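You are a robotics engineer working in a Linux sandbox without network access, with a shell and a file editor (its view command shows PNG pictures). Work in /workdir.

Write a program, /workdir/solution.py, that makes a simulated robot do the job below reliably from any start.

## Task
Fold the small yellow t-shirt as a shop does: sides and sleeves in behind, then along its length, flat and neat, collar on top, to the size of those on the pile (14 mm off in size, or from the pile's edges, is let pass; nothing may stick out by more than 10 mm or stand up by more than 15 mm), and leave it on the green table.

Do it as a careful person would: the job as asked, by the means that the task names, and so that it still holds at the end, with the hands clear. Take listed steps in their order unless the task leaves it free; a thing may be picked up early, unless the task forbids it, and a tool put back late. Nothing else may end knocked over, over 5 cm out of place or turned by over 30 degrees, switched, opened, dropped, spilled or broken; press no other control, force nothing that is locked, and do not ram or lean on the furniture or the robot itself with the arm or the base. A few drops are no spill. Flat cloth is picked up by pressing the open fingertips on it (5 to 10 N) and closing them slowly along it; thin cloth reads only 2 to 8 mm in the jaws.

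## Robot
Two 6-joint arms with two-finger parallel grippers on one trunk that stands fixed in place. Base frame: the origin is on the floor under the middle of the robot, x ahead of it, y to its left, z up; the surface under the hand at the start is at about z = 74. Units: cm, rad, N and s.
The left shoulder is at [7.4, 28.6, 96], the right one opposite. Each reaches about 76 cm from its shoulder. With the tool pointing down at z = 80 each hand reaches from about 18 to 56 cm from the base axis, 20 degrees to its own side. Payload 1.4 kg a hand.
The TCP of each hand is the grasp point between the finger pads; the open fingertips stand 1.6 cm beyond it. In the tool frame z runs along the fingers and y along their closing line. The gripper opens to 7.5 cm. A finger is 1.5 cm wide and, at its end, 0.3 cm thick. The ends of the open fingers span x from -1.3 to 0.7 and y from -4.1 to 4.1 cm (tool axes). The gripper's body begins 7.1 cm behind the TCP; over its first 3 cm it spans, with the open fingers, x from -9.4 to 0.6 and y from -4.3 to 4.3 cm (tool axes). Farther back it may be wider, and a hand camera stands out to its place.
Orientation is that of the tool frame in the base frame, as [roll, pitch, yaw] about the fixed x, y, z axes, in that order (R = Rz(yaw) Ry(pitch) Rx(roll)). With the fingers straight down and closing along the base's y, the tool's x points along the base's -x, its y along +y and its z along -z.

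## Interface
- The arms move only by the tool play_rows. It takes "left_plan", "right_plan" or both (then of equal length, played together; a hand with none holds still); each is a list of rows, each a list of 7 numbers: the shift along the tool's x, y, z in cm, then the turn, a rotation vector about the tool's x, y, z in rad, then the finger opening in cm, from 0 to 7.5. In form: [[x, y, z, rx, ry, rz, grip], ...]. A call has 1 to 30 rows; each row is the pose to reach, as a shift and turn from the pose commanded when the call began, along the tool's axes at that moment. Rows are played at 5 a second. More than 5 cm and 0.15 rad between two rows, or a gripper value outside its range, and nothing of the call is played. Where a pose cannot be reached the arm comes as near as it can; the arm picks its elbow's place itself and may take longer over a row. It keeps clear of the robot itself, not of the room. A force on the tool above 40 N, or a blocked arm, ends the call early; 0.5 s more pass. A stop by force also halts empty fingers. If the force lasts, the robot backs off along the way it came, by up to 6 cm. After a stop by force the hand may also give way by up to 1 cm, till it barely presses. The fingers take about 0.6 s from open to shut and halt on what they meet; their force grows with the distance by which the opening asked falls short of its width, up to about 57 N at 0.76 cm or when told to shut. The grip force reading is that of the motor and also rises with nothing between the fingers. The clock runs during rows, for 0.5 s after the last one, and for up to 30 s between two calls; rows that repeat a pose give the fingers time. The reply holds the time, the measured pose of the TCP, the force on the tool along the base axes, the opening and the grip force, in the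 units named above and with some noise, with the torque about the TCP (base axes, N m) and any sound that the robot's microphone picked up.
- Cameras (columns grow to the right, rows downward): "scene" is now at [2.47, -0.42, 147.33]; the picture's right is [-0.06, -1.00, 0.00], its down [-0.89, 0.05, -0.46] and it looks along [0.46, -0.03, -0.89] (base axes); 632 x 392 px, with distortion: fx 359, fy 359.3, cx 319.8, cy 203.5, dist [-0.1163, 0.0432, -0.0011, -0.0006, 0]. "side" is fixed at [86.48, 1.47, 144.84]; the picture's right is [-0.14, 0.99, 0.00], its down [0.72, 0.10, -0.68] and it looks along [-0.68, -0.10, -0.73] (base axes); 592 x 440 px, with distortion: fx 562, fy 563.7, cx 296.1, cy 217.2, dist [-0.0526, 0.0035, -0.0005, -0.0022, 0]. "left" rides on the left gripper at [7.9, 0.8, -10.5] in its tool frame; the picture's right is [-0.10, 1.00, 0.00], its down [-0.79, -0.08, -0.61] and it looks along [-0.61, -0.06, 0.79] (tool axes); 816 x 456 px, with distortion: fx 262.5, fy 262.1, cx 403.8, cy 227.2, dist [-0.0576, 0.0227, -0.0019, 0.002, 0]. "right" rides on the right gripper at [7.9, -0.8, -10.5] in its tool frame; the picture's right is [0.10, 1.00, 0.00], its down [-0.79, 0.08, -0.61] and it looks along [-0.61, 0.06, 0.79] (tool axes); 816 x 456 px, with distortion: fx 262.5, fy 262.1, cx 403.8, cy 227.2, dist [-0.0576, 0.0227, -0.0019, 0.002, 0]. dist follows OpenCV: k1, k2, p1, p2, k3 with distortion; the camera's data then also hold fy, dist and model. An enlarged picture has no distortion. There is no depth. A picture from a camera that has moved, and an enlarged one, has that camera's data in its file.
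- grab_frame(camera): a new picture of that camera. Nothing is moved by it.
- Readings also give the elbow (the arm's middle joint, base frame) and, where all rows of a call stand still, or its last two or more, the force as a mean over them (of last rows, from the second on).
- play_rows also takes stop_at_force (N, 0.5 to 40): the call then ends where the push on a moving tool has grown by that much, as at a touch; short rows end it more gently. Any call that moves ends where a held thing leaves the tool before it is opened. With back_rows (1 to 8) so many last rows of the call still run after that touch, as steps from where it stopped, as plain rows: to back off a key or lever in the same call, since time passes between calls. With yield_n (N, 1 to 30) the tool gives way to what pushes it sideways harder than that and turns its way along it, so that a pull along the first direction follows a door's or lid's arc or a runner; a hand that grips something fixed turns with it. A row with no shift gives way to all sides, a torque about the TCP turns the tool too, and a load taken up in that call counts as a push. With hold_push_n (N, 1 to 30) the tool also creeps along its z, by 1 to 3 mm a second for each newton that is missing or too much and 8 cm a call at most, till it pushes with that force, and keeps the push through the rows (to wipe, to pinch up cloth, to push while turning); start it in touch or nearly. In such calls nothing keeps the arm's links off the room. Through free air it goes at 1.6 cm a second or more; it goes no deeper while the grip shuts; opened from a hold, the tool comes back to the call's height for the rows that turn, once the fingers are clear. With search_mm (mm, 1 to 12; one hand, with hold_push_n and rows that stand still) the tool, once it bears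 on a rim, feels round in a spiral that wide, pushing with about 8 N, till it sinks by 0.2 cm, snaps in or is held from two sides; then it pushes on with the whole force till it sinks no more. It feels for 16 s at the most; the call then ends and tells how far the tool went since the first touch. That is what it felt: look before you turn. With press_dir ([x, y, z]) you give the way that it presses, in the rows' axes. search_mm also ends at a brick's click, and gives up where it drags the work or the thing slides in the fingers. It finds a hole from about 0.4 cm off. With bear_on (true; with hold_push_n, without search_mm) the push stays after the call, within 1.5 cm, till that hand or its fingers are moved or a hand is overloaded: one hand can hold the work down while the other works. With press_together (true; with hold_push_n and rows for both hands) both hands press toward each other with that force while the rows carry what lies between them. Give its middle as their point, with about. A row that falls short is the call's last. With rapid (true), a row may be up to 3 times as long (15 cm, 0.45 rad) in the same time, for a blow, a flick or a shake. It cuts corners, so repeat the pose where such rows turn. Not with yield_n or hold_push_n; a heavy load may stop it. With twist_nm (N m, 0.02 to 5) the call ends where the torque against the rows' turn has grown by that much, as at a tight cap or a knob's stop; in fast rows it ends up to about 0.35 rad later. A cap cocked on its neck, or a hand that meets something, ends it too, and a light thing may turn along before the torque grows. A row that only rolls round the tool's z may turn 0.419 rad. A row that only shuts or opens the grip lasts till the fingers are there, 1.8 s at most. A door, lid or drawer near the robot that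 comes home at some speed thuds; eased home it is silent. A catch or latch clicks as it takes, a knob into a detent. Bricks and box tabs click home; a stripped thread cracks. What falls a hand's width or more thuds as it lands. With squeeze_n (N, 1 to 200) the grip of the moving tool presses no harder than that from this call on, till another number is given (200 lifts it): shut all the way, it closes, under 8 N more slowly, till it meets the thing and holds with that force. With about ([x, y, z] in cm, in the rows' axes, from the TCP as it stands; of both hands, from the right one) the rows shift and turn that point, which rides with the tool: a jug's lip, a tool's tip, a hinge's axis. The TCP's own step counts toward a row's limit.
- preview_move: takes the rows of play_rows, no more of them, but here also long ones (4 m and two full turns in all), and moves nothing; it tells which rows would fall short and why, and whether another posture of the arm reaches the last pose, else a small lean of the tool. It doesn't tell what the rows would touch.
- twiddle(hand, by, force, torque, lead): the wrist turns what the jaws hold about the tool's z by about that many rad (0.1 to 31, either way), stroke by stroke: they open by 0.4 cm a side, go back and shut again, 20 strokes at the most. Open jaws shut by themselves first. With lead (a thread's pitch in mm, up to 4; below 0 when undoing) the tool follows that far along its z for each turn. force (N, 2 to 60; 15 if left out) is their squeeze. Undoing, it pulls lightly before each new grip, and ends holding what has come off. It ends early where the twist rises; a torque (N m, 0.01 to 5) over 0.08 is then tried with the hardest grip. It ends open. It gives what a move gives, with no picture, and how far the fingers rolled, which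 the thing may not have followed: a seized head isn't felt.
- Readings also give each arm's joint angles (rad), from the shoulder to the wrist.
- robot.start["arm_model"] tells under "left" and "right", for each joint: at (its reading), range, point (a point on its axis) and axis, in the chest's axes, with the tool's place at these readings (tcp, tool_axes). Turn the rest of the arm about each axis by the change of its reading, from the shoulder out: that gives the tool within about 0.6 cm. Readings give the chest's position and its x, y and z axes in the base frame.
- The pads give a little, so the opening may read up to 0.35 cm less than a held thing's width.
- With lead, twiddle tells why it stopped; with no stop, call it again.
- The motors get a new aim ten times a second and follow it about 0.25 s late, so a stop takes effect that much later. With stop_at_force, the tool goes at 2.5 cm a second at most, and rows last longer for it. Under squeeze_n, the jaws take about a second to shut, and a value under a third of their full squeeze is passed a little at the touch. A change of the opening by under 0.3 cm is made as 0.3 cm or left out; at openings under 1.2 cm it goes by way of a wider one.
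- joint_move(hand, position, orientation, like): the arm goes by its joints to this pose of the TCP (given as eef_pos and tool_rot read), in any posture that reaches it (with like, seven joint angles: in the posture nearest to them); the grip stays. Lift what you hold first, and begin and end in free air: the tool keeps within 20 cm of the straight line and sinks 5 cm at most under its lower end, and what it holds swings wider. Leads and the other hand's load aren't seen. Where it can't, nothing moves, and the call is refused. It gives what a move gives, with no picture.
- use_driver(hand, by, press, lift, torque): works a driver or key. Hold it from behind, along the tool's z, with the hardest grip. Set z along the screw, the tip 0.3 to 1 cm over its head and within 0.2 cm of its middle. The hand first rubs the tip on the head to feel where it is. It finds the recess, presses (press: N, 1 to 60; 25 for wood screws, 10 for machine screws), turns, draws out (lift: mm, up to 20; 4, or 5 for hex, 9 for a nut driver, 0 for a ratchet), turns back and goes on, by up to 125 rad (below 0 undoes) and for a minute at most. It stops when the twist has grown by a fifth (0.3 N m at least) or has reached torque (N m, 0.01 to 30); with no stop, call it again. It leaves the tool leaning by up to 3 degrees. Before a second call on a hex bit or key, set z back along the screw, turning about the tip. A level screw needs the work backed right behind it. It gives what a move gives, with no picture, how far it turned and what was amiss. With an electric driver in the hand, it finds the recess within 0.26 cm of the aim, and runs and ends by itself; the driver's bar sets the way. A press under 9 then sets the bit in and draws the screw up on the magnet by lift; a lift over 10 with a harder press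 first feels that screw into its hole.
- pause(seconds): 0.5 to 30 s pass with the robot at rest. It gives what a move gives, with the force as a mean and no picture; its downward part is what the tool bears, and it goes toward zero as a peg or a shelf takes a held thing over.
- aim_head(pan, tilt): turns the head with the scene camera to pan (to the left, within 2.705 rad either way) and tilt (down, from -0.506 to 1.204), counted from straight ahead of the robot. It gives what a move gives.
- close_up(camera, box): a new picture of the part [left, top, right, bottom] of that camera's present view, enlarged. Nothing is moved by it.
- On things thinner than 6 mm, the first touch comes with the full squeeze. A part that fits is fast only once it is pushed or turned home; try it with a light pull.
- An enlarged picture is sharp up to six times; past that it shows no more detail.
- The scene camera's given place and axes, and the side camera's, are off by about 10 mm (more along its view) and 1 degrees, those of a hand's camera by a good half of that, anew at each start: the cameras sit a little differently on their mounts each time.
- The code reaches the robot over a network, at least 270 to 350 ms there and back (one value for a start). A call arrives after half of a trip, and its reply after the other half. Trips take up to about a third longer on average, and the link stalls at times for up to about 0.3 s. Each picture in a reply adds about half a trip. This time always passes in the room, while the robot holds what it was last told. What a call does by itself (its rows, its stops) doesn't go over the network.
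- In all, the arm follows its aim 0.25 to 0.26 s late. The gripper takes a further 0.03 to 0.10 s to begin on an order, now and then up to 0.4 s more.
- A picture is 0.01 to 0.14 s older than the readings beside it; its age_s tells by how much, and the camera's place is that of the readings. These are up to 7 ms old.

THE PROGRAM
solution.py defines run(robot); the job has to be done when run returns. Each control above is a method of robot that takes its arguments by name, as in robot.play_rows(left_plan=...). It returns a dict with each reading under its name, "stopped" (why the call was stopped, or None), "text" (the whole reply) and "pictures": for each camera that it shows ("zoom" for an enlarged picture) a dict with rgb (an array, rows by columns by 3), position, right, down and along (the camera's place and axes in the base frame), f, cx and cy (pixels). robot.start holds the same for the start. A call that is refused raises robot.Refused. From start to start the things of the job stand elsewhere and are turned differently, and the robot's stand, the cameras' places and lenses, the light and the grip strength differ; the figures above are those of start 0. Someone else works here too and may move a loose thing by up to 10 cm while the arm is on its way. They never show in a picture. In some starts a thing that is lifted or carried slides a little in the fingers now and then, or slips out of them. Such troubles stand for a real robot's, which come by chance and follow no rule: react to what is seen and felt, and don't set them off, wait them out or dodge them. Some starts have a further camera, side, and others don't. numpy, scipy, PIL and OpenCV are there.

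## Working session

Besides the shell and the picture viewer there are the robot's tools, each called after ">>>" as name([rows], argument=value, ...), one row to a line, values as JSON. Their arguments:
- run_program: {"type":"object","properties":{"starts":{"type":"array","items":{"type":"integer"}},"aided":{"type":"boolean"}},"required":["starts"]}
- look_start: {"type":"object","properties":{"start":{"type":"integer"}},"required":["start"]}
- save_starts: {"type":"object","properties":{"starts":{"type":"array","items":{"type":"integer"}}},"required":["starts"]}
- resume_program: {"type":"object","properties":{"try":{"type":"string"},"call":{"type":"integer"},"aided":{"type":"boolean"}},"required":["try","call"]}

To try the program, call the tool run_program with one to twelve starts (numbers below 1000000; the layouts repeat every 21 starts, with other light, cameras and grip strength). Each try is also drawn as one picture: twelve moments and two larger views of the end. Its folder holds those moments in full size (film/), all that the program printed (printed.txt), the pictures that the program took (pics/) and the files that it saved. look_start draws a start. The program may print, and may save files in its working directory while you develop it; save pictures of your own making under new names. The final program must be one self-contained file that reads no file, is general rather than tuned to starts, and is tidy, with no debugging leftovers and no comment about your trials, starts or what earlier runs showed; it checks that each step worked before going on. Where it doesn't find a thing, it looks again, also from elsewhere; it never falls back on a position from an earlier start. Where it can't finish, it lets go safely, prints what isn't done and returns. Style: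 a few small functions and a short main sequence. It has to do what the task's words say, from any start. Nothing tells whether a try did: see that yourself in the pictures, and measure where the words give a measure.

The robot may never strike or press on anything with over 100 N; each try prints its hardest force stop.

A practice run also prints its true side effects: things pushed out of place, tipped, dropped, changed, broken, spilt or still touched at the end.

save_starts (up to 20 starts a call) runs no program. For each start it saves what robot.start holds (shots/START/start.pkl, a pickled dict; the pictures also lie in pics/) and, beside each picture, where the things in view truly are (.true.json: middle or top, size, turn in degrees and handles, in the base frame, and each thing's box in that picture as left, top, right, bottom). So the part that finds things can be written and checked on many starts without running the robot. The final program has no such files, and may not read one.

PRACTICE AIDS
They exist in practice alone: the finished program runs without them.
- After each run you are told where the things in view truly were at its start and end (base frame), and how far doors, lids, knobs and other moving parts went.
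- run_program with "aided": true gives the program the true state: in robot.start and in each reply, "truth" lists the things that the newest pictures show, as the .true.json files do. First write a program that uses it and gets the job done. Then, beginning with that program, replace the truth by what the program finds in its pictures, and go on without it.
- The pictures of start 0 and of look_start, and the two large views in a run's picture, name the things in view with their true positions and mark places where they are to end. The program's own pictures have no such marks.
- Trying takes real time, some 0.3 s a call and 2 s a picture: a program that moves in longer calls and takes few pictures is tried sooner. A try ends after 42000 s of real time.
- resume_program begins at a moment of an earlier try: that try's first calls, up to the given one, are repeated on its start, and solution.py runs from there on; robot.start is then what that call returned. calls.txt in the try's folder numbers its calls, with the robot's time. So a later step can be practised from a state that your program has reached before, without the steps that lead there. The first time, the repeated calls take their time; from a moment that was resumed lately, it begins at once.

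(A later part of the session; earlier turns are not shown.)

```bash
cd /workdir && cat final.py | head -420
```

```text
"""Fold the small yellow t-shirt to the size of those on the pile.

The shirt lies back up, its hem toward the robot. It is slid square and within reach, the right hand folds in
one side and then the other by the sleeve, and both hands bring the shoulders over onto the hem. Before each step
the head camera tells how far the job has got. Near the cloth the hand cameras correct the arms' own readings.

Lengths are in cm. On the shirt, `a` runs from the hem to the collar and `s` from the middle line to the left.
"""
import cv2
import numpy as np
from scipy.ndimage import median_filter
from scipy.optimize import least_squares
from scipy.spatial import cKDTree
from scipy.spatial.transform import Rotation as Rot

TABLE = 74.0
UP = np.array([0.0, 0.0, 1.0])
LEVEL = np.array([1.0, 1.0, 0.0])
SIDE = {'left': 1, 'right': -1}
BASE = {'left': np.array([6.0, 30.0]), 'right': np.array([6.0, -30.0])}
PARK = {'left': ([30, 24, 96], -0.2), 'right': ([18, -54, 96], -1.0)}
TIP = np.array([0.5, 0.0, 1.6])         # where the fingertips touch, in the tool's axes
EMPTY = 0.015                           # shut jaws that read less hold no cloth

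HALF_SHIRT = [(0, 0), (0, 13.45), (20.45, 13.6), (19.2, 17.2), (26.3, 21.7), (27.1, 21.3), (31.2, 14.3),
              (34.9, 5.9), (35.9, 4.7), (34.9, 2.4), (34.65, 0)]
LENGTH, SHOULDER = 35.9, 34.4           # from the hem to the collar's tips, and to the folded shoulders' corners
PILE_SIZE = np.array([17.8, 16.3])      # length and width of a folded shirt
LEEWAY = 1.4
FOLD_LINE = 7.35                        # the side folds spread a little under the last fold
FLAT, ONE_SIDE, STRIP, FOLDED = range(4)
WEIGHT = {FLAT: ((17.4, 0), 11.4), ONE_SIDE: ((18.0, 2.3), 11.4), STRIP: ((17.3, 0), 9.6)}  # centre, radius of gyration


class Upset(Exception):
    """A step went wrong; it can be begun again after a new look."""


class Failed(Exception):
    """The job can't be finished."""


# ---------------------------------------------------------------- geometry

class Frame:
    """Where the shirt lies: the middle of its hem, and its heading."""

    def __init__(self, x, y, heading):
        self.origin, self.heading = np.array([x, y, TABLE]), heading
        self.u = np.array([np.cos(heading), np.sin(heading), 0])
        self.v = np.array([-np.sin(heading), np.cos(heading), 0])

    def __call__(self, a, s, height=0):
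        return self.origin + a * self.u + s * self.v + height * UP

    def local(self, points):
        return (points[..., :2] - self.origin[:2]) @ np.c_[self.u[:2], self.v[:2]]

    def numbers(self):
        return np.r_[self.origin[:2], self.heading]

    def toward(self, other, part, pivot):
        """The frame part of the way to another, the shirt's point `pivot` going straight."""
        heading = self.heading + (other.heading - self.heading) * part
        return frame_through(self(*pivot) * (1 - part) + other(*pivot) * part, pivot, heading)


def frame_through(place, point, heading):
    """The frame that has the shirt's point (a, s) at this place."""
    return Frame(*(place[:2] - Frame(0, 0, heading)(*point)[:2]), heading)


def stage_outlines():
    """Close points (a, s) on the shirt's outline at each stage of the job."""
    corners = np.array(HALF_SHIRT + [(a, -s) for a, s in HALF_SHIRT[-2::-1]])
    flat = np.vstack([np.linspace(p, q, int(np.linalg.norm(q - p) * 10), endpoint=False)
                      for p, q in zip(corners[:-1], corners[1:])])
    length, half = PILE_SIZE[0] + 0.7, PILE_SIZE[1] / 2
    limits = {FLAT: (LENGTH, -99, 99), ONE_SIDE: (LENGTH, -FOLD_LINE, 99), STRIP: (LENGTH, -FOLD_LINE, FOLD_LINE),
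              FOLDED: (length, -half, half)}
    return {stage: np.unique(np.clip(flat, [0, right], [top, left]).round(1), axis=0)
            for stage, (top, right, left) in limits.items()}


SHAPES = stage_outlines()


def tool(heading, tilt):
    """The tool pointing down, tilted so that the fingers point out along `heading` and their tips stay level."""
    return Rot.from_euler('ZY', [heading, -tilt]) * Rot.from_matrix(np.diag([-1.0, 1.0, -1.0]))


def reach_margin(hand, tip, turn):
    """How far the arm is from being stretched or at its wrist's stop, and the normal of the arm's plane."""
    wrist = tip + turn.apply([-4.39, 0, -16.64] - TIP)
    out = np.r_[wrist[:2] - BASE[hand], 0]
    radius = np.linalg.norm(out)
    fingers = turn.apply(UP)
    link = np.arctan2(fingers @ out / radius, fingers[2]) % (2 * np.pi)
    x, y = radius - 2 - 7.4 * np.sin(link), wrist[2] - 96 - 7.4 * np.cos(link)
    span = np.hypot(x, y)
    forearm = np.arctan2(x, y) + np.arccos(np.clip((span ** 2 + 25.23 ** 2 - 26.4 ** 2) / (2 * span * 25.23), -1, 1))
    return min((50.6 - span) / 10, 1.72 - link + forearm), np.cross(out / radius, UP)


def eased(hand, tip, turn):
    """This turn of the tool, leant outward no more than it takes to reach the point."""
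    normal = reach_margin(hand, tip, turn)[1]
    for lean in np.arange(0, 0.9, 0.02):
        leant = Rot.from_rotvec(normal * lean) * turn
        if reach_margin(hand, tip, leant)[0] >= 0:
            break
    return leant


def least_tilt(hand, tip, heading, lean=Rot.identity(), most=0.6):
    """The least tilt of the tool at which the arm reaches this point with ease."""
    for tilt in np.arange(0.1, most + 0.01, 0.05):
        if reach_margin(hand, tip, lean * tool(heading, tilt))[0] > 0.08:
            break
    return tilt


# ---------------------------------------------------------------- pictures

def lens(pic):
    matrix = np.array([[pic['f'], 0, pic['cx']], [0, pic.get('fy', pic['f']), pic['cy']], [0, 0, 1.0]])
    return matrix, np.zeros(5) if pic.get('dist') is None else np.array(pic['dist'], float)


def project(pic, points):
    """The pixels at which points of the room show."""
    d = (np.asarray(points, float) - pic['position']) @ np.c_[pic['right'], pic['down'], pic['along']]
    matrix, (k1, k2, p1, p2, _) = lens(pic)
    x, y = d[..., 0] / d[..., 2], d[..., 1] / d[..., 2]
    r = np.minimum(x * x + y * y, 4)
    gain = 1 + k1 * r + k2 * r * r
    x, y = x * gain + 2 * p1 * x * y + p2 * (r + 2 * x * x), y * gain + p1 * (r + 2 * y * y) + 2 * p2 * x * y
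    return np.stack([x, y, np.ones_like(x)], -1) @ matrix[:2].T


def rays(pic, pixels):
    """The unit rays through these pixels."""
    if not len(pixels):
        return np.zeros((0, 3))
    xy = cv2.undistortPoints(np.asarray(pixels, float).reshape(-1, 1, 2), *lens(pic)).reshape(-1, 2)
    d = xy[:, :1] * pic['right'] + xy[:, 1:] * pic['down'] + pic['along']
    return d / np.linalg.norm(d, axis=1, keepdims=True)


def hit(eye, directions, height):
    """Where rays meet the level plane at this height over the table."""
    return (eye + directions * (TABLE + height - eye[2]) / np.minimum(directions[:, 2:], -1e-3))[:, :2]


def shifted(pic, pivot, error):
    """The picture with its camera turned about a pivot by error[3:] and shifted by error[:3]."""
    turn = Rot.from_rotvec(error[3:])
    return {**pic, 'position': pivot + error[:3] + turn.apply(pic['position'] - pivot),
            **{axis: turn.apply(pic[axis]) for axis in ('right', 'down', 'along')}}


def edge_pixels(pic, gap=8, whole=False):
    """Pixels where yellow cloth borders on the green table; with `whole`, those of the biggest piece alone."""
    r, g, b = cv2.split(cv2.GaussianBlur(pic['rgb'].astype(np.float32), (0, 0), 1.0) + 1)
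    red, blue, lit = np.log(r / g), np.log(b / g), np.maximum(r, g) > 32
    table = lit & (red < -0.07) & (blue < -0.08)
    red0, blue0 = (np.median(red[table]), np.median(blue[table])) if table.sum() > 200 else (-0.2, -0.27)
    red, blue = red - red0, blue - blue0

    def clean(mask, size):
        return cv2.morphologyEx((lit & mask).astype(np.uint8), cv2.MORPH_OPEN, np.ones((size, size), np.uint8))

    yellow = clean((red > 0.2) & (blue < -0.25), 3)
    border = cv2.dilate(clean((red < 0.1) & (blue > -0.15) & (blue < 0.12), 2), np.ones((2 * gap + 1,) * 2, np.uint8))
    border[:3] = border[-3:] = border[:, :3] = border[:, -3:] = 0
    contours = cv2.findContours(yellow, cv2.RETR_EXTERNAL, cv2.CHAIN_APPROX_NONE)[0]
    pieces = [c[border[c[:, 0, 1], c[:, 0, 0]] > 0, 0] for c in contours if cv2.contourArea(c) > 400]
    pieces.append(np.zeros((0, 2), int))
    return max(pieces, key=len) if whole else np.vstack(pieces)


def outline(pic, height=0.4, whole=False):
    """The cloth's edge as points (x, y), taken to lie at this height over the table."""
    return hit(pic['position'], rays(pic, edge_pixels(pic, whole=whole)), height)


def thinned(points, count):
    return points[::max(1, len(points) // count)]


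def fit(points, shape, guess):
    """The frame near `guess` that lays a shape on the points, and the share of them that it explains."""
    if len(points) < 20 or len(shape) < 20:
        return guess, 0.0
    tree, points, x = cKDTree(shape), thinned(points, 300), guess.numbers()

    def misses(x):
        return tree.query(Frame(*x).local(points))[0]

    for scale in (1.5, 0.6, 0.25):
        x = least_squares(misses, x, loss='cauchy', f_scale=scale, x_scale=[1, 1, 0.05], max_nfev=25).x
    return Frame(*x), float((misses(x) < 0.5).mean())


def recognise(points, edge, stages):
    """Of these stages, the one whose outline is most like the points: how like (0 to 1), the stage and its frame."""
    found = []
    for stage in stages if len(points) >= 100 else ():
        shape = SHAPES[stage]
        for heading in (-0.35, 0, 0.35):
            a, s = Frame(0, 0, heading).local(points).T
            far_end = Frame(0, 0, heading)(a.max(), (s.min() + s.max()) / 2)
            guess = frame_through(far_end, (shape[:, 0].max(), (shape[:, 1].min() + shape[:, 1].max()) / 2), heading)
            frame = fit(points, shape, guess)[0]
            seen, due = frame.local(points), shape[frame.origin[0] + shape @ [frame.u[0], frame.v[0]] > edge + 1]
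            if len(due):
                likeness = (cKDTree(shape).query(seen)[0] < 1).mean() * (cKDTree(seen).query(due)[0] < 1).mean()
                found.append((likeness, stage, frame))
    return max(found, key=lambda f: f[0], default=(0, None, None))


def camera_error(pic, pixels, pivot, edge, height, guess, spread, rounds):
    """The shift and turn of a camera (see `shifted`) that lay these pixels on a known edge, and the share that fit."""
    d, tree, arm = thinned(rays(pic, pixels), 250), cKDTree(edge), pic['position'] - pivot

    def misses(x):
        turn = Rot.from_rotvec(x[3:])
        return tree.query(hit(pivot + x[:3] + turn.apply(arm), turn.apply(d), height))[0] * np.sqrt(-d[:, 2])

    x = guess
    for scale, weight in rounds:
        x = least_squares(lambda x: np.r_[np.sqrt(np.log1p((misses(x) / scale) ** 2) * weight / len(d)),
                                          (x - guess) / spread], x, x_scale=spread, max_nfev=30).x
    return x, float((misses(x) < 0.3).mean())


def fingertips(pic, tip, turn, width):
    """The way from a hand's camera to the middle of its fingertips, in the tool's axes; they stand before cloth."""
    red, pixels = cv2.GaussianBlur(pic['rgb'][..., 0].astype(np.float32), (0, 0), 0.7), []
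    for side in (-1, 1):
        u, v = project(pic, tip + turn.apply([0, side * (width / 2 + 0.2), 0])).astype(int)
        window = red[v - 28:v + 32, u - 30:u + 30]
        labels = cv2.connectedComponents((window < 0.66 * np.median(window[:25])).astype(np.uint8))[1]
        rows, columns = np.nonzero(labels == np.bincount(labels[-1], labels[-1] > 0).argmax())
        if not labels[-1].any() or rows.min() == 0:
            return turn.inv().apply(tip - pic['position'])
        pixels.append([u - 30 + columns[rows <= rows.min() + 2].mean(), v - 28 + rows.min()])
    d = turn.inv().apply(rays(pic, pixels))
    d /= np.linalg.norm(d[:, [0, 2]], axis=1, keepdims=True)
    return d.mean(0) * (width + 0.5) / (d[1, 1] - d[0, 1])


def gripper_mask(pic, tip, turn, width):
    """The part of a hand's picture that its own gripper may hide."""
    mask, w = np.zeros(pic['rgb'].shape[:2], np.uint8), width / 2
    finger = np.array([(0.2, w, 0.2), (0.2, w + 0.5, 0.2), (-2, w, 0), (-8, w, -7), (0.2, w, -8), (0.2, w + 2.4, -7)])
    body = [(x, y, z) for x, z in ((0.3, -7.3), (1, -12)) for y in (-6.5, 6.5)]
    for part in (finger, finger * [1, -1, 1], body):
        cv2.fillConvexPoly(mask, cv2.convexHull(project(pic, tip + turn.apply(part)).astype(np.int32)), 1)
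    return cv2.dilate(mask, np.ones((13, 13), np.uint8)) > 0


def table_map(pic, shirt):
    """The x of the table's near edge, and the y of the pile's near side (None where no pile shows)."""
    (hem_x, hem_y), steps = shirt.origin[:2], np.arange(55, -55, -0.25)
    x, y = np.meshgrid(hem_x + 17 + steps, hem_y - 12 + steps, indexing='ij')
    grid = np.stack([x, y, np.full_like(x, TABLE)], -1)
    top = cv2.remap(np.ascontiguousarray(pic['rgb']), project(pic, grid).astype(np.float32), None, cv2.INTER_LINEAR)
    top = cv2.GaussianBlur(top.astype(np.float32), (0, 0), 1.2) + 2
    red, blue, lit = np.log(top[..., 0] / top[..., 1]), np.log(top[..., 2] / top[..., 1]), top.max(2) > 20
    green = lit & (x > hem_x) & (x < hem_x + 35) & (np.abs(y - hem_y) < 30) & (red < 0)
    red, blue = red - np.median(red[green]), blue - np.median(blue[green])
    table = ((lit & (red < 0.15)) | (blue < -0.25))[x[:, 0] < hem_x + 6][:, np.abs(y[0] - hem_y) < 16]
    edge = x[x[:, 0] < hem_x + 6, 0][np.argmin(median_filter(table.mean(1), 11) > 0.5)] + 1.45
    other = (lit & (blue > 0.11) & (red < 0.1) & (x > edge + 3) & (x < edge + 45) & (y < hem_y)).astype(np.uint8)
    count, labels, stats, _ = cv2.connectedComponentsWithStats(
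        cv2.morphologyEx(other, cv2.MORPH_OPEN, np.ones((7, 7), np.uint8)))
    if count < 2:
        return edge, None
    pile = grid[labels == 1 + stats[1:, cv2.CC_STAT_AREA].argmax()]
    return edge, hit(pic['position'], pile - pic['position'], 3.5)[:, 1].max()


# ---------------------------------------------------------------- arms

class Arm:
    """One arm: what it reads, what it was last told, and how far its readings are off."""

    def __init__(self, name, reading):
        self.name, self.side = name, SIDE[name]
        self.offset, self.twist, self.tip_from_camera = np.zeros(3), Rot.identity(), None
        self.read(reading)
        self.told = (self.tip, self.turn, self.width)

    def read(self, reading):
        self.turn = Rot.from_euler('xyz', reading[self.name + '_tool_rot'])
        self.tip = np.array(reading[self.name + '_eef_pos']) + self.turn.apply(TIP)
        self.width = reading[self.name + '_grip_width']
        self.push = reading[self.name + '_force'][2]

    def place(self):
        """Where the fingertips truly are."""
        return self.tip + self.offset

    def rows(self, poses):
        """The rows for play_rows that lead through these poses (tip, turn, opening)."""
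        tip0, turn0, _ = self.told
        back, tcp0 = turn0.inv(), tip0 - turn0.apply(TIP)
        return [np.r_[back.apply(tip - turn.apply(TIP) - tcp0), (back * turn).as_rotvec(),
                      np.clip(width, 0, 7.5)].tolist() for tip, turn, width in poses]


def interpolate(ways, step):
    """Ways of equally many poses, filled in so that no row is longer than `step` or turns too far."""
    filled = [[] for _ in ways]
    for i in range(len(ways[0]) - 1):
        legs = [(way[i], way[i + 1], (way[i][1].inv() * way[i + 1][1]).as_rotvec()) for way in ways]
        count = int(np.ceil(max(max(np.linalg.norm(q[0] - p[0]) / step, np.linalg.norm(turn) / 0.12, 1e-3)
                                for p, q, turn in legs)))
        for poses, (p, q, turn) in zip(filled, legs):
            poses += [(p[0] + (q[0] - p[0]) * k, p[1] * Rot.from_rotvec(turn * k), p[2] + (q[2] - p[2]) * k)
                      for k in np.arange(1, count + 1) / count]
    return filled


class Bot:
    """The robot, with what it knows of the table and of the shirt."""

    def __init__(self, robot):
        self.robot = robot
        self.arms = self.left, self.right = Arm('left', robot.start), Arm('right', robot.start)
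        self.head_pic, self.head_error = None, (np.zeros(3), np.zeros(6))
        self.edge, self.pile = -np.inf, None
        self.stage = self.shirt = self.outline = None

    def play(self, ways, step):
        """Lead arms together through poses (tip, turn, opening) as they read them."""
        ways = {arm: [arm.told] + [(tip, eased(arm.name, tip, turn), width) for tip, turn, width in way]
                for arm, way in ways.items()}
        filled = interpolate(list(ways.values()), step)
        for first in range(0, len(filled[0]), 30):
            parts = {arm: poses[first:first + 30] for arm, poses in zip(ways, filled)}
            reply = self.robot.play_rows(**{arm.name + '_plan': arm.rows(poses) for arm, poses in parts.items()})
            cut_short = reply['stopped'] or 'out of reach' in reply['text']
            for arm in self.arms:
                arm.read(reply)
            for arm, poses in parts.items():
                arm.told = (arm.tip, arm.turn, poses[-1][2]) if cut_short else poses[-1]
            dev_move(self, parts, reply, cut_short)  #DEV
            if cut_short:
                return

    def go(self, ways, step=3.0, fine=False):
        """Lead arms through true poses (tip, turn[, opening]); `fine` makes up for their present lag."""
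        told = {}
        for arm, way in ways.items():
            shift, width = (arm.told[0] - arm.tip if fine else 0) - arm.offset, arm.told[2]
            told[arm] = []
            for tip, turn, *opening in way:
                width = opening[0] if opening else width
                told[arm].append((np.asarray(tip, float) + shift, arm.twist.inv() * turn, width))
        self.play(told, step)

    def by(self, ways, step=3.0):
        """Lead arms through (shift, opening), counted from what they were last told."""
        self.play({arm: [(arm.told[0] + shift, arm.told[1], width) for shift, width in way]
                   for arm, way in ways.items()}, step)

    def settle(self, poses):
        """Bring arms closely to true poses, against their joints' friction."""
        for _ in range(2):
            if poses:
                self.go({arm: [pose] for arm, pose in poses.items()}, 1.0, fine=True)
            poses = {arm: pose for arm, pose in poses.items()
                     if np.linalg.norm((arm.place() - pose[0]) * [1, 1, 0.5]) >= 0.3}

    def park(self):
        self.go({arm: [(PARK[arm.name][0], tool(PARK[arm.name][1], 0))] for arm in self.arms}, 4.5)

    def grab(self, camera):
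        return self.robot.grab_frame(camera=camera)['pictures'][camera]

    def zoom(self, centre, half=26):
        """An enlarged picture from the head of a square of the table."""
        corners = project(self.head_pic, [[centre[0] + i * half, centre[1] + j * half, TABLE]
                                          for i in (-1, 1) for j in (-1, 1)])
        size = np.array(self.head_pic['rgb'].shape[1::-1])
        box = np.r_[np.clip(corners.min(0), 0, size - 20), np.clip(corners.max(0), 20, size)].astype(int)
        reply = self.robot.close_up(camera='scene', box=box.tolist())
        dev_zoom(self, reply, centre, half)  #DEV
        return shifted(reply['pictures']['zoom'], *self.head_error)

    def view(self, frame):
        """What shows of the shirt's outline while the hands are at work."""
        points = outline(self.zoom(frame(17, 0)))
        return points[np.linalg.norm(points - frame(17, 0)[:2], axis=1) < 36]

    def unmoved(self):
        """Whether the head still sees the shirt where it last did."""
        points = self.view(self.shirt)
        return len(points) > 50 and (cKDTree(self.outline).query(points)[0] < 1).mean() > 0.7

    def sight(self, arm, within=32, touching=False):
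        """Correct an arm's readings by the shirt's outline in its camera; touching, only tell where the tips are."""
        pic, first = self.grab(arm.name), arm.tip_from_camera is None
        if first:
            arm.tip_from_camera = fingertips(pic, arm.tip, arm.turn, arm.width)
            log('   tipv', arm.name, arm.tip_from_camera)  #DEV
        tip = pic['position'] + arm.turn.apply(arm.tip_from_camera)
        guess = np.r_[arm.place() - tip, arm.twist.as_rotvec()]
        spread = np.array([1, 1, 0.75, 0.03, 0.03, 0.03]) * (2 if first else 1)
        if touching:
            guess[2], spread[2] = TABLE + 0.1 - tip[2], 0.1
        pixels = edge_pixels(pic, gap=18)
        pixels = pixels[~gripper_mask(pic, tip, arm.turn, arm.width)[pixels[:, 1], pixels[:, 0]]]
        d = rays(pic, pixels)
        pixels = pixels[(d[:, 2] < -0.25) & (np.linalg.norm(hit(pic['position'], d, 0.25) - tip[:2], axis=1) < within)]
        error, share = guess, 0.0
        if len(pixels) >= 20:
```

```bash
cd /workdir && sed -n 420,910p final.py
```

```text
        if len(pixels) >= 20:
            error, share = camera_error(pic, pixels, tip, self.outline, 0.5 if self.stage == STRIP else 0.25,
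                                        guess, spread, ((1.5, 30), (0.5, 60), (0.2, 100)))
        log('   sight', arm.name, 'TOUCH' * touching, 'at', tip + error[:3], 'off', tip + error[:3] - arm.tip, 'turn', np.degrees(error[3:]).round(1), 'q', round(share, 2), 'n', len(pixels))  #DEV
        near = np.linalg.norm((error - guess)[:2]) < 3 * spread[0]
        if touching:
            return tip + error[:3] if share > 0.5 and near else arm.place()
        if share < 0.5 or not (near or self.unmoved()):
            raise Upset('the shirt is not where it was seen')
        arm.offset, arm.twist = tip + error[:3] - arm.tip, Rot.from_rotvec(error[3:])


# ---------------------------------------------------------------- looking

def spot(bot):
    """An enlarged picture of the whole shirt, with the hands out of the way; None if it doesn't show."""
    bot.head_pic = bot.grab('scene')
    points = outline(bot.head_pic, whole=True)
    if len(points) < 60:
        return None
    pic = bot.zoom((points.min(0) + points.max(0)) / 2, 27)
    return pic if len(edge_pixels(pic, whole=True)) >= 200 else None


def survey(bot):
    """Find the flat shirt and the table's edge, and set the head camera right by the shirt's known outline."""
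    bot.park()
    for x, y in ((48, -12), (48, -30), (48, 8), (60, -12)):
        bot.robot.aim_head(pan=float(np.arctan2(y, x + 3)), tilt=float(np.arctan2(148 - TABLE, np.hypot(x, y) - 3)))
        pic = spot(bot)
        shirt = pic and recognise(outline(pic, whole=True), bot.edge, [FLAT])[2]
        if shirt:
            known = np.array([shirt(a, s)[:2] for a, s in SHAPES[FLAT]])
            error = shirt(17, 0), camera_error(pic, edge_pixels(pic, whole=True), shirt(17, 0), known, 0.4, np.zeros(6),
                                               np.array([2, 2, 1.5, 0.025, 0.025, 0.03]), ((0.6, 100), (0.2, 150)))[0]
            likeness, _, shirt = recognise(outline(shifted(pic, *error), whole=True), bot.edge, [FLAT])
            log('SURVEY', round(likeness, 2), error[1][:3], np.degrees(error[1][3:]))  #DEV
            if likeness > 0.75:
                bot.head_error = error
                bot.edge = table_map(shifted(bot.head_pic, *error), shirt)[0]
                return
    raise Failed('no flat yellow t-shirt is to be seen')


def look(bot, stages):
    """With the hands out of the way, find at which of these stages the shirt is, and where it and the pile lie."""
    bot.park()
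    for _ in range(3):
        pic = spot(bot)
        points = outline(pic, whole=True) if pic else np.zeros((0, 2))
        points = points[points[:, 0] > bot.edge - 0.5]
        likeness, stage, shirt = recognise(points, bot.edge, stages)
        log('LOOK', stage, round(likeness, 2), shirt and shirt.numbers())  #DEV
        if likeness > 0.25:
            break
    else:
        raise Failed('the shirt no longer lies in a shape that can be folded')
    if stage == ONE_SIDE:
        shirt = track(points, shirt, SHAPES[FLAT], lambda a, s: s > -5)
    if stage < STRIP:
        bot.pile = table_map(shifted(bot.head_pic, *bot.head_error), shirt)[1]
    bot.stage, bot.shirt, bot.outline = stage, shirt, points
    dev_look(bot)  #DEV


def track(points, frame, shape, part):
    """The shirt's new frame, from the part of its shape that lies still on the table."""
    found, share = fit(points[part(*frame.local(points).T)], shape[part(*shape.T)], frame)
    log('   track', found.numbers() - frame.numbers(), round(share, 2))  #DEV
    return found if share > 0.5 else frame


def meet(bot):
    """Let each hand have its first look at the shirt, with its fingertips before plain cloth."""
    shirt = bot.shirt
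    if bot.left.tip_from_camera is None:
        x, y = shirt(16, 0)[:2] - BASE['left']
        bearing = Frame(*shirt(16, 0)[:2], np.arctan2(y, x))
        bot.go({bot.left: [(bearing(-15, 0, 11), tool(bearing.heading, 0.35), 7.5)]}, 4.5)
        bot.sight(bot.left, within=55)
        bot.park()
    if bot.right.tip_from_camera is None:
        bot.go({bot.right: [(shirt(12, 0, 14), tool(shirt.heading, 0.1), 7.5)]}, 4.5)
        bot.sight(bot.right, within=55)


# ---------------------------------------------------------------- handling cloth

def backward(turn):
    """A soft, tilted wrist lets the tips creep outward as they press; this much back per cm down makes up for it."""
    fingers = turn.apply(UP)
    return -fingers * LEVEL / abs(fingers[2])


def touch(bot, poses):
    """Set the open fingertips down from just above, till they press."""
    bot.go({arm: [(tip + 2 * UP, turn)] for arm, (tip, turn) in poses.items()}, 1.0, fine=True)
    bot.go({arm: [(tip + 0.5 * UP, turn), (tip + 1.2 * (backward(turn) - UP), turn)]
            for arm, (tip, turn) in poses.items()}, 0.8, fine=True)
    for _ in range(2):
        light = {arm: backward(turn) - UP for arm, (_, turn) in poses.items() if arm.push < 4.5}
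        if light:
            bot.by({arm: [(down / 2, arm.told[2]), (down, arm.told[2])] for arm, down in light.items()})


def press(bot, poses, width, within=32, tolerance=None):
    """Press the open fingertips on the cloth, once more if they miss by over `tolerance`; tell where they are."""
    bot.go({arm: [(tip + 8 * UP, turn, width), (tip + 4 * UP, turn)] for arm, (tip, turn) in poses.items()}, 4.0)
    aims, places = {}, {}
    for arm, (tip, turn) in poses.items():
        bot.sight(arm, within)
        out = np.r_[tip[:2] - BASE[arm.name], 0]
        aims[arm] = tip - out / np.linalg.norm(out) * np.interp(np.linalg.norm(out), [50, 60], [0, 0.6]), turn
    for last in (False, True):
        touch(bot, aims)
        places.update({arm: bot.sight(arm, 12, touching=True) if tolerance else arm.place() for arm in aims})
        misses = {arm: (poses[arm][0] - places[arm]) * LEVEL for arm in aims}
        log('   MISS', *misses.values())  #DEV
        aims = {arm: (tip + 0.6 * misses[arm], turn) for arm, (tip, turn) in aims.items()
                if tolerance and np.linalg.norm(misses[arm]) > tolerance}
        if last or not aims:
            return places
        bot.go({arm: [(arm.place() + k * UP, turn) for k in (1, 3.5)] for arm, (_, turn) in aims.items()}, 1.5)


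def pinch(bot, grips, widths, **aiming):
    """Pinch up the cloth's edge, one finger on the cloth and one sweeping in from beside it; tell where it is held.

    A grip is: the inner finger's place, the tool's turn, the side of the outer finger, and a shift for each new try.
    Each try has its own opening, and sets the outer finger a little lower than the one before.
    """
    held = {}
    for again, width in enumerate(widths):
        left_to_do = {arm: (tip + again * shift, turn * Rot.from_rotvec([side * 0.04 * again, 0, 0]),
                            turn.apply([0, side, 0]) * LEVEL)
                      for arm, (tip, turn, side, shift) in grips.items() if arm not in held}
        places = press(bot, {arm: (tip + out * width / 2, turn) for arm, (tip, turn, out) in left_to_do.items()},
                       width, **aiming)
        openings = [*np.linspace(width, 0, 7)[1:], 0]
        bot.by({arm: [(-out * 0.8 * (width - w), w) for w in openings] for arm, (_, _, out) in left_to_do.items()})
        bot.go({arm: [(arm.place() + 2.5 * UP, turn)] for arm, (_, turn, _) in left_to_do.items()})
        held.update({arm: places[arm] - out * width / 2 for arm, (_, _, out) in left_to_do.items()
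                     if arm.width > EMPTY})
        log('   TRY', again, [arm.name for arm in held])  #DEV
        if len(held) == len(grips):
            return held
    raise Upset('the fingers caught no cloth')


def carry(bot, ways, step, fine=False):
    """Move the hands with cloth in them, and make sure that it is still there."""
    bot.go(ways, step, fine)
    if any(arm.width < EMPTY for arm in ways):
        raise Upset('the cloth slipped from the fingers')


def let_go(bot):
    """Open the fingers wherever they are, and lift the hands clear."""
    low = [arm for arm in bot.arms if arm.place()[2] < TABLE + 18]
    if low:
        bot.by({arm: [(0.3 * UP, max(arm.width, 3.0))] * 3 + [(8 * UP, max(arm.width, 3.0))] for arm in low})


def trail(shirt, point, centre, radius, goals):
    """The frames that the shirt goes through when its point (a, s) is drawn straight to where each goal has it.

    Like a caster, the shirt swings round so that the centre of its weight trails the fingers.
    """
    frames = [shirt]
    for goal in goals:
        start = frames[-1](*point)
        count = int(np.linalg.norm(goal(*point) - start) / 1.5) + 1
        step = (goal(*point) - start) / count
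        for k in range(1, count + 1):
            lever = frames[-1](*point) - frames[-1](*centre)
            swing = (lever[0] * step[1] - lever[1] * step[0]) / (radius ** 2 + lever @ lever)
            frames.append(frame_through(start + k * step, point, frames[-1].heading + swing))
    return frames


def slide(bot, point, frames):
    """Press on a point (a, s) of the shirt and draw it over the table, turning with it so that it doesn't wrinkle."""
    arm, width = bot.right, 3.7
    tilt = max(least_tilt(arm.name, f(*point), f.heading) for f in frames)
    log('SLIDE', bot.shirt.numbers(), 'to', frames[-1].numbers(), 'by', np.array(point), 'tilt', round(tilt, 2))  #DEV
    press(bot, {arm: (bot.shirt(*point), tool(bot.shirt.heading, tilt))}, width)
    point, depth = bot.shirt.local(arm.place()), (arm.told[0] + arm.offset)[2] - TABLE
    bot.go({arm: [(f(*point, depth), tool(f.heading, tilt)) for f in frames[1:]]})
    rest = (frames[-1](*point) - arm.place()) * LEVEL
    if np.linalg.norm(rest) > 0.5:
        bot.by({arm: [(rest, width)]}, 1.0)
    bot.go({arm: [(arm.place() + k * UP, tool(frames[-1].heading, tilt)) for k in (1, 8)]})


# ---------------------------------------------------------------- the job

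def work_place(bot):
    """Where the shirt should lie for its next fold: in reach, and clear of the pile.

    For the second side it lies askew: drawn sideways by its middle, without turning, it would buckle at the waist.
    """
    if bot.stage == STRIP:
        return Frame(27, 0, 0)
    rightmost, clearance, heading = (-21, 27, 0) if bot.stage == FLAT else (-27, 15.5, 0.25)
    y = max(rightmost, bot.shirt(17, 0)[1] if bot.pile is None else bot.pile + clearance)
    return frame_through(np.array([bot.edge + 18.2, y]), (17, 0), heading)


def lies_ready(bot):
    x, y, _ = bot.shirt(24, 0) - work_place(bot)(24, 0)
    return -2 < x < 2.3 and abs(y) < 3.5 and (bot.stage > FLAT or abs(bot.shirt.heading) < 0.12)


def bring(bot):
    """Slide the shirt to its work place, by the point that turns it right and pulls the cloth rather than push it."""
    shirt, goal = bot.shirt, work_place(bot)
    goals = [Frame(bot.edge + 1, 0, 0), goal] if bot.stage == STRIP and goal.origin[0] < bot.edge - 1 else [goal]
    centre, radius = WEIGHT[bot.stage]
    alongs, acrosses = {FLAT: (range(9, 23), range(-6, 7)), ONE_SIDE: (np.arange(11, 14.3, 0.2), [0.7]),
                        STRIP: (np.arange(15, 18.7, 0.1), [0])}[bot.stage]

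    def flaw(point):
        way = goals[0](*point) - shirt(*point)
        lead = (shirt(*point) - shirt(*centre)) @ way / max(np.linalg.norm(way), 0.1)
        askew = trail(shirt, point, centre, radius, goals)[-1].heading - goal.heading
        return (askew / 0.02) ** 2 + ((lead - 6) / 3) ** 2

    best = min(((a, s) for a in alongs for s in acrosses), key=flaw)
    slide(bot, best, trail(shirt, best, centre, radius, goals))


def corner(shape, direction, depth):
    """The middle of those points of a shape that stand out farthest in this direction."""
    return shape[shape @ direction > (shape @ direction).max() - depth].mean(0)


def fold_widths(points, frame, side):
    """How far a side's fold lies outside its line, at the hem and under the sleeve; 0 where it is hidden."""
    a, s = frame.local(points).T * [[1], [side]]
    log('   prof', np.array([np.median(np.r_[s[(s > 4) & (s < 13.8) & (np.abs(a - t) < 1.5)], 0]) for t in range(3, 32, 4)]).round(1))  #DEV
    parts = [s[(s > 4) & (s < 13.8) & (np.abs(a - place) < 1.5)] for place in (2.5, 23)]
    return [np.median(part) - FOLD_LINE if len(part) > 4 else 0 for part in parts]


def fold_side(bot, side):
    """Carry a sleeve over the back, and draw it toward the collar till the whole side has followed."""
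    arm, shirt = bot.right, bot.shirt
    shape, width = shirt.local(bot.outline), 4.0
    inset, yaw, rest = (0.4, 0.0, 1.5) if side < 0 else (0.7, 0.15, 2.2)
    sleeve = shape[(np.abs(shape[:, 0] - 26) < 3) & (side * shape[:, 1] > 11)]
    if len(sleeve) < 10:
        raise Failed('a sleeve neither lies open nor is folded in')
    a, s = corner(sleeve, [0, side], 0.3) * [1, side] - [inset, 2.05]
    log('   CUFF', round(a, 2), round(s, 2))  #DEV

    def lean(part):
        return Rot.from_rotvec(shirt.u * side * 0.45 * part)

    def turn(part, leant=0.3):
        tilt = min(0.6, np.interp(part, [0, 1], tilts) + 0.3 * np.sin(np.pi * part))
        return lean(part * leant) * tool(shirt.heading + yaw * (1 - part), tilt)

    def arc(angle):
        part, radius = angle / np.pi, s - FOLD_LINE
        return shirt(a - np.interp(part, [0, 0.5, 0.8, 1], [0, 1.1, 2, 1.6]),
                     side * (FOLD_LINE + radius * (1 - 0.29 * part) * np.cos(angle)),
                     1.5 + (rest + 0.25 * radius - 1.5) * part + 0.55 * radius * np.sin(angle)), turn(part)

    def other_side(a, s):
        return side * s < 5

    tilts = [least_tilt(arm.name, shirt(a, side * (s + 2), 1), shirt.heading + yaw),
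             least_tilt(arm.name, shirt(a + 1.5, side * (2 * FOLD_LINE - s), 3), shirt.heading, lean(1), 0.5)]
    log('FOLD', side, np.array(tilts))  #DEV
    bot.go({arm: [(shirt(a, side * (2 * FOLD_LINE - s), 9), turn(1, 0.6), width)]}, 4.5)
    bot.sight(arm)
    landing = arm.offset, arm.twist
    grip = shirt(a, side * s), turn(0), side, -0.4 * shirt.u - 0.3 * side * shirt.v
    a, s = shirt.local(pinch(bot, {arm: grip}, [width] * 3, tolerance=0.7)[arm]) * [1, side]
    log('   PICK', round(a, 2), round(s, 2))  #DEV
    carry(bot, {arm: [arc(angle) for angle in (0.6, 1.0, 1.4)]}, 3.0)
    dev_slip(bot, ('side', side), [arm])  #DEV
    shirt = track(bot.view(shirt), shirt, shape, other_side)
    arm.offset, arm.twist = landing
    flap = s - FOLD_LINE
    end, height = FOLD_LINE - 0.875 * flap, rest + 0.25 * flap
    carry(bot, {arm: [arc(angle) for angle in (1.8, 2.2, 2.55, 2.85)]}, 3.0)
    carry(bot, {arm: [(shirt(a + 0.2, side * (end + 0.09 * flap), height), turn(1))]}, 1.5, fine=True)
    for pulls in range(9):
        points = bot.view(shirt)
        shirt = track(points, shirt, shape, other_side)
        at_hem, at_sleeve = fold_widths(points, shirt, side)
        now_a, now_s = shirt.local(arm.place())
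        log('   HELD', round(now_a - a, 2), round(side * now_s - FOLD_LINE + flap, 2), 'z', round(arm.place()[2] - TABLE, 1), 'line', round(at_hem + FOLD_LINE, 2), round(at_sleeve + FOLD_LINE, 2))  #DEV
        if max(at_hem, at_sleeve - 0.3) < 0.3 + 0.07 * pulls or pulls == 8:
            break
        if at_hem > at_sleeve - 0.3:
            pull = np.clip(at_hem / 1.9, 0.35, 1.4)
            inward = 0.35 * pull
        else:
            pull, inward = 0, min(1.5 * at_sleeve, 2)
            end -= inward
        bot.settle({arm: (shirt(now_a + pull, now_s - side * inward, height), turn(1))})
    if at_hem > 3:
        carry(bot, {arm: [arc(angle) for angle in (2.55, 1.8, 1.0, 0.4, 0)]}, 3.0)
        raise Upset('the side does not follow the sleeve')
    bot.settle({arm: (shirt(now_a, side * end, rest), turn(1, 1))})
    wrist = -arm.told[1].apply(UP)
    wrist -= shirt.u * (wrist @ shirt.u)
    bot.by({arm: [(0.5 * UP, 1.0), (1.2 * UP + 0.5 * wrist, 2.0), (1.5 * UP + 3 * wrist, 2.0),
                  (6 * UP + 4 * wrist, 2.0)]}, 2.3)


def shoulder_turn(arm, heading, part, lean):
    """The turn of a hand that holds a shoulder, part of the way through the last fold."""
    azimuth = (1 - part) * heading - arm.side * np.radians(50 + 58 * part)
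    return Rot.from_rotvec(-Frame(0, 0, heading).v * lean) * tool(azimuth, 0.6)


def take_shoulders(bot):
    """Pinch both shoulder corners; tell where each is held, as (a, s) from the middle between them."""
    shirt, grips, corners = bot.shirt, {}, {}
    shape = shirt.local(bot.outline)
    for arm in bot.arms:
        rim = shape[arm.side * shape[:, 1] > 5.5]
        if len(rim) < 20:
            raise Upset('a shoulder does not show')
        corners[arm] = corner(rim, [0.77, 0.64 * arm.side], 0.5)
        grips[arm] = (shirt(*corners[arm] - [2.0, 1.3 * arm.side]), shoulder_turn(arm, shirt.heading, 0, 0), arm.side,
                      -0.2 * shirt.u - 0.45 * arm.side * shirt.v)
    held = pinch(bot, grips, [4.8, 5.6, 6.2], within=14)
    log('   CORNERS', *corners.values(), 'PICK', *[shirt.local(held[arm]) - corners[arm] for arm in bot.arms])  #DEV
    half = (corners[bot.left][1] - corners[bot.right][1]) / 2 + 0.25
    return {arm: shirt.local(held[arm]) - corners[arm] + [SHOULDER, arm.side * half + 0.15] for arm in bot.arms}


def draw_out(bot, holds):
    """Draw the strip away by its shoulders till its hem lies well on the table; tell its frame and its hem's shape."""
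    shirt, goal = bot.shirt, Frame(max(bot.edge + 2, 35), 0, 0)
    ahead = goal.origin[0] - 0.8
    for _ in range(3):
        lean = np.clip(0.05 * (ahead - bot.shirt.origin[0]), 0, 0.45)
        frames = [shirt.toward(Frame(ahead, 0, 0), part, (LENGTH, 0)) for part in (0.5, 1)]
        carry(bot, {arm: [(f(*holds[arm], height), shoulder_turn(arm, f.heading, 0, lean * height / 5))
                          for f, height in zip(frames, (4, 5))] for arm in bot.arms}, 1.5)
        points = bot.view(goal)
        a, s = goal.local(points).T
        if (np.abs(s) < 6).sum() < 20:
            raise Upset('the hem does not show')
        guess = Frame(*goal(np.percentile(a[np.abs(s) < 6], 10), 0)[:2], shirt.heading / 2)
        shirt = track(points, guess, SHAPES[STRIP], lambda a, s: a < 13)
        short = goal.origin[0] - shirt.origin[0]
        log('   HEM', shirt.numbers(), 'short', round(short, 1), *[shirt.local(arm.place()) - holds[arm] for arm in bot.arms])  #DEV
        if short < 0.7:
            break
        ahead += short + 0.3
    return shirt, shirt.local(points)


def side_lengths(points, shirt):
    """The folded shirt's length on the left and on the right, from points taken at the fold's height."""
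    a, s = shirt.local(points).T
    far = (a > 13) & (a < 26) & (np.abs(s) < 6)
    if far.sum() < 20 or np.ptp(s[far]) < 6:
        return None
    return dict(zip(SIDE, np.polyval(np.polyfit(s[far], a[far], 1), [5.7, -5.7])))


def lay_over(bot, holds, shirt, shape, landing):
    """Bring the shoulders over onto the hem, and steer each hand so that the fold comes square and in place."""
    ends = {arm: LENGTH + 1.5 - holds[arm][0] for arm in bot.arms}

    def pose(arm, a, height, part=1.0):
        return shirt(a, holds[arm][1], height), shoulder_turn(arm, shirt.heading, part, 0.15 + 0.3 * part)

    for arm in bot.arms:
        arm.offset, arm.twist = (arm.offset + landing[arm][0]) / 2, landing[arm][1]
    carry(bot, {arm: [pose(arm, holds[arm][0] - 7, 8, 0.45), pose(arm, 18, 10.5, 0.8)] for arm in bot.arms}, 2.0)
    dev_slip(bot, 'top', bot.arms)  #DEV
    for arm in bot.arms:
        arm.offset = landing[arm][0]
    carry(bot, {arm: [pose(arm, ends[arm] + 7, 9.7)] for arm in bot.arms}, 2.0)
    dev_slip(bot, 'late', bot.arms)  #DEV
    shirt = track(bot.view(shirt), shirt, shape, lambda a, s: a < 6)
    for short, height in ((3.5, 7.2), (1.3, 4.0), (0, 2.6)):
        carry(bot, {arm: [pose(arm, ends[arm] + short, height)] for arm in bot.arms}, 1.5, fine=True)
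        pic = bot.zoom(shirt(10, 0), 18)
        shirt = track(outline(pic), shirt, shape, lambda a, s: a < 4)
        lengths = side_lengths(outline(pic, 1.9), shirt)
        log('   LAND', short, lengths and np.array([*lengths.values()]), *[shirt.local(arm.place()) - [ends[arm], holds[arm][1]] for arm in bot.arms], np.array([arm.place()[2] - TABLE for arm in bot.arms]))  #DEV
        dev_sides(pic, shirt, shape)  #DEV
        if lengths and short < 2:
            mean = np.mean([*lengths.values()])
            surplus = np.clip(1.5 * (mean - PILE_SIZE[0] + 0.1), -0.9, 0.9) if short else 0
            for arm in bot.arms:
                ends[arm] -= surplus + np.clip(lengths[arm.name] - mean, -0.6, 0.6)
    bot.settle({arm: pose(arm, ends[arm], 2.6) for arm in bot.arms})
    dev_held(bot, shirt, shape)  #DEV


def fold_length(bot):
    """Fold the strip in half, collar on top; if a shoulder slips, the other hand lays the strip out again."""
    bot.go({arm: [([41, bot.shirt(5, 11 * arm.side)[1], TABLE + 11], shoulder_turn(arm, 0, 1, 0.45), 4.8)]
            for arm in bot.arms}, 4.5)
    for arm in bot.arms:
        bot.sight(arm)
    landing = {arm: (arm.offset, arm.twist) for arm in bot.arms}
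    holds = take_shoulders(bot)
    shirt, shape = draw_out(bot, holds)
    far = {arm: arm.told for arm in bot.arms}
    try:
        lay_over(bot, holds, shirt, shape, landing)
    except Upset:
        bot.play({arm: [((arm.told[0] + tip) / 2 + 4 * UP, turn, 0), (tip, turn, 0), (tip - 3 * UP, turn, 0)]
                  for arm, (tip, turn, _) in far.items()}, 2.0)
        raise
    ways = {}
    for arm in bot.arms:
        out = -shoulder_turn(arm, shirt.heading, 1, 0.45).apply([0, arm.side, 0]) * LEVEL
        out /= np.linalg.norm(out)
        ways[arm] = [(0.3 * UP, 1.0), (0.6 * UP + 0.5 * out, 1.6), (0.9 * UP + 5 * out, 1.6), (7 * (UP + out), 1.6)]
    bot.by(ways, 2.3)


def pat(bot):
    """Pat the folded shirt flat with the open fingertips."""
    arm, shirt = bot.right, bot.shirt
    bot.go({arm: [(shirt(4, 0, 9), tool(shirt.heading, 0.1), 7.5)]}, 4.5)
    bot.sight(arm)
    for a, across in ((15.4, 3), (14.6, 1), (12, 2.2), (9, 1.2), (6, 1.4), (4, 2.4)):
        turn = tool(shirt.heading, least_tilt(arm.name, shirt(a, 3), shirt.heading))
        bot.go({arm: [(shirt(a, s, height), turn) for s in (-across, across) for height in (6, 3, 0.1, 0.1, 3, 6)]})
        dev_patted(bot, a)  #DEV


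def measure(bot):
    """The folded shirt's length and width, and the share of its bounding rectangle that it fills."""
    pic = bot.zoom(bot.shirt(9, 0), 15)
    low, high = (bot.shirt.local(outline(pic, height, whole=True)) for height in (0.4, 2.2))
    size = np.array([np.percentile(high[:, 0], 97) - np.percentile(low[:, 0], 3), np.ptp(low[:, 1]) - 0.3])
    return size, cv2.contourArea(cv2.convexHull(low.astype(np.float32))) / np.ptp(low, axis=0).prod()


def fold(bot):
    """Do what the shirt needs next, till it is folded."""
    slides, stages = 0, [FLAT]
    for _ in range(14):
        look(bot, stages)
        stages = [bot.stage]
        if bot.stage == FOLDED:
            return
        try:
            meet(bot)
            if slides < 2 and not lies_ready(bot):
                slides += 1
                bring(bot)
                continue
            slides, stages = 0, [bot.stage, bot.stage + 1]
            if bot.stage == STRIP:
                fold_length(bot)
                stages = [FOLDED]
            else:
                fold_side(bot, -1 if bot.stage == FLAT else 1)
        except Upset as upset:
            print(f'Looking again: {upset}.')
            log('UPSET', upset)  #DEV
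            let_go(bot)
    raise Failed('the folds did not succeed')


def run(robot):
    bot = Bot(robot)
    dev_begin(bot)  #DEV
    try:
        survey(bot)
        fold(bot)
        dev_result(bot, 'E')  #DEV
        pat(bot)
        look(bot, [FOLDED])
        dev_result(bot, 'P')  #DEV
        size, fill = measure(bot)
        if fill < 0.9:
            raise Failed('the shirt is folded, but not square and neat')
        if np.abs(size - PILE_SIZE).max() > LEEWAY:
            raise Failed(f'the shirt is folded, but to {size[0]:.1f} x {size[1]:.1f} cm, not to the size of the pile')
        print(f'Folded to {size[0]:.1f} x {size[1]:.1f} cm.')
    except (Failed, Upset, robot.Refused) as reason:
        let_go(bot)
        print(f'Not done: {reason}.')
```

```bash
cd /workdir && grep -E "FOLD|CUFF|PICK|HELD|prof|sight|UPSET|LAND|CORNERS|HEM|SLIDE|stage" runs/023_start1047/log.txt | cut -c1-220 | head -120; cat tmp/last.py
```

```text
   sight left  at [37.39 -0.9  85.37] off [-1.1  -1.76  0.  ] turn [ 1.6 -0.7  1. ] q 0.99 n 768
   sight right  at [ 45.57 -10.51  89.16] off [-0.76 -1.16  0.71] turn [ 2.7 -6.2 -1.3] q 1.0 n 681
SLIDE [34.03 -9.06 -0.03] to [ 29.93 -12.99  -0.  ] by [12 -4] tilt 0.1
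   sight right  at [ 46.01 -13.21  78.15] off [-0.89 -1.2   0.11] turn [ 2.3 -6.1 -0.9] q 1.0 n 794
   CUFF 25.95 19.34
FOLD -1 [0.2 0.5]
   sight right  at [57.88 -7.23 85.57] off [ 0.06 -0.18  2.74] turn [ 4.2 -8.5 -1.3] q 1.0 n 659
   sight right  at [ 57.27 -36.3   77.04] off [ 0.71 -2.4   1.78] turn [ 0.7 -9.7 -1. ] q 0.9 n 722
   sight right TOUCH at [ 54.91 -34.15  74.05] off [-1.19 -2.31  0.07] turn [ 1.6 -6.6 -2.3] q 0.99 n 371
   sight right TOUCH at [ 56.24 -33.87  74.2 ] off [-1.66 -2.19  0.32] turn [ 2.1 -7.3 -3. ] q 1.0 n 412
   PICK 25.43 19.17
   prof [10.1  9.5  9.3  8.8  8.2  7.8  7.5  8.4]
   HELD -0.21 2.79 z 3.9 line 10.22 7.86
   prof [9.7 9.4 9.1 8.5 8.1 7.7 7.3 8.3]
   HELD 1.15 2.14 z 4.4 line 9.77 7.74
   prof [9.5 9.1 8.6 8.3 8.  7.4 6.9 8.1]
   HELD 2.52 1.6 z 4.2 line 9.5 7.43
   prof [7.4 7.3 7.2 7.2 7.1 6.8 6.2 7.8]
   HELD 3.69 1.09 z 4.8 line 7.37 6.75
   prof [6.9 7.  7.  6.9 6.9 6.8 6.4 7.8]
SLIDE [ 31.83 -13.71   0.01] to [ 30.52 -28.82   0.26] by [14.2  0.7] tilt 0.1
   sight right  at [ 45.85 -13.83  76.28] off [-0.7  -1.15 -0.01] turn [ 0.9 -6.7 -1. ] q 1.0 n 624
   prof [7.1 7.3 7.4 7.3 7.2 7.2 7.4 8.9]
   CUFF 25.46 19.51
FOLD 1 [0.25 0.4 ]
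   sight right  at [ 58.47 -29.2   85.91] off [ 0.34 -3.95  3.02] turn [  2.  -13.3  -2.8] q 0.82 n 501
   sight right  at [48.31  1.76 75.57] off [-1.09 -1.02  0.37] turn [ 2.  -7.7 -3.8] q 1.0 n 618
   sight right TOUCH at [49.02 -1.47 74.22] off [-1.7  -1.18  0.53] turn [ 0.7 -7.  -0.7] q 1.0 n 459
   PICK 24.83 19.5
   prof [9.7 9.5 9.5 9.4 9.3 9.1 9.  8.6]
   HELD -0.28 2.86 z 4.6 line 9.7 9.08
   prof [10.   9.8  9.6  9.6  9.5  9.3  9.2  8.6]
   HELD 0.51 2.47 z 4.6 line 10.07 9.26
   prof [9.4 9.4 9.3 9.1 8.9 8.9 8.9 8.5]
   HELD 1.96 1.96 z 5.0 line 9.41 8.87
   prof [8.3 8.4 8.5 8.5 8.6 8.6 8.7 8.5]
   HELD 3.05 1.72 z 5.2 line 8.25 8.61
   prof [6.7 7.2 7.4 7.5 7.5 7.7 8.  8.1]
   HELD 3.12 -0.17 z 5.4 line 6.7 7.72
   prof [7.3 7.3 7.3 7.4 7.6 8.  9.1 9.4]
   prof [6.8 7.2 7.4 7.4 7.5 7.5 7.5 7.4]
SLIDE [ 32.18 -28.34   0.28] to [27.   -0.05  0.  ] by [16.2  0. ] tilt 0.15
   sight right  at [ 48.29 -21.62  76.01] off [ 0.61 -1.53  0.04] turn [ 2.7 -7.3 -1.2] q 0.96 n 510
   prof [7.4 7.4 7.5 7.6 7.7 7.8 7.6 8.5]
   prof [7.2 7.5 7.7 7.7 7.7 7.5 7.5 7.5]
SLIDE [26.37 -2.24 -0.07] to [27.    0.4  -0.02] by [18.6  0. ] tilt 0.2
   sight right  at [45.06 -2.79 78.84] off [ 0.31 -1.01 -0.19] turn [ 3.7 -4.9 -0.7] q 0.97 n 527
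   prof [7.3 7.5 7.7 7.8 8.  8.  7.8 8.6]
   prof [7.3 7.5 7.6 7.7 7.7 7.6 7.7 7.6]
   sight left  at [40.96 10.91 85.07] off [-1.03 -1.93 -0.21] turn [ 2.6 -0.6  1.2] q 0.87 n 528
   sight right  at [ 40.75 -10.57  84.87] off [ 0.23 -0.45 -0.22] turn [ 4.  -5.1 -1.8] q 0.9 n 487
   sight left  at [60.71  4.58 78.88] off [-0.97 -1.76 -0.13] turn [ 1.4 -1.1  0.9] q 1.0 n 343
   sight right  at [61.6  -8.3  77.63] off [ 1.43 -0.72 -0.44] turn [ 8.  -5.3 -0.3] q 0.71 n 431
   CORNERS [34.33  6.93] [35.33 -5.8 ] PICK [-1.99 -1.1 ] [-2.87  0.31]
   HEM [35.37 -0.64 -0.05] short -0.4 [-1.73  1.63] [-1.23  2.36]
   LAND 3.5 None [3.42 0.58] [3.87 0.46] [7.1 7.4]
   LAND 1.3 [17.61 16.16] [ 1.79 -0.02] [1.58 0.02] [5.   4.64]
   LAND 0 [17.34 16.51] [ 0.06 -0.3 ] [0.09 0.26] [2.91 3.22]
   HELDEND {'left': np.float64(17.132044187432346), 'right': np.float64(16.53985781355453)}
   sight right  at [38.22 -1.18 82.82] off [-0.68 -0.61 -0.96] turn [ 4.8 -5.1 -0.6] q 0.89 n 545
import sys,glob
from PIL import Image, ImageDraw
run=sys.argv[1]; starts=sys.argv[2].split(','); names=sys.argv[3].split(','); box=[float(v) for v in sys.argv[4].split(',')] if len(sys.argv)>4 else [0,0,1,1]; cols=int(sys.argv[5]) if len(sys.argv)>5 else 4
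ims=[]
for s in starts:
    for nm in names:
        f=sorted(glob.glob(f'runs/{run}_start{s}/v[0-9]*_{nm}.png'))
        f=[x for x in f if x.split('/')[-1].split('_',1)[1]==nm+'.png']
        if not f: continue
        im=Image.open(f[-1]).convert('RGB'); W,H=im.size; im=im.crop((int(W*box[0]),int(H*box[1]),int(W*box[2]),int(H*box[3])))
        w=1600//cols; im=im.resize((w,int(im.height*w/im.width)),Image.LANCZOS); ImageDraw.Draw(im).text((3,3),s+' '+nm,fill=(255,0,0)); ims.append(im)
h=max(i.height for i in ims); S=Image.new('RGB',(1600,h*((len(ims)+cols-1)//cols)))
for i,im in enumerate(ims): S.paste(im,(i%cols*(1600//cols),i//cols*h))
S.save('tmp/a.png')
```

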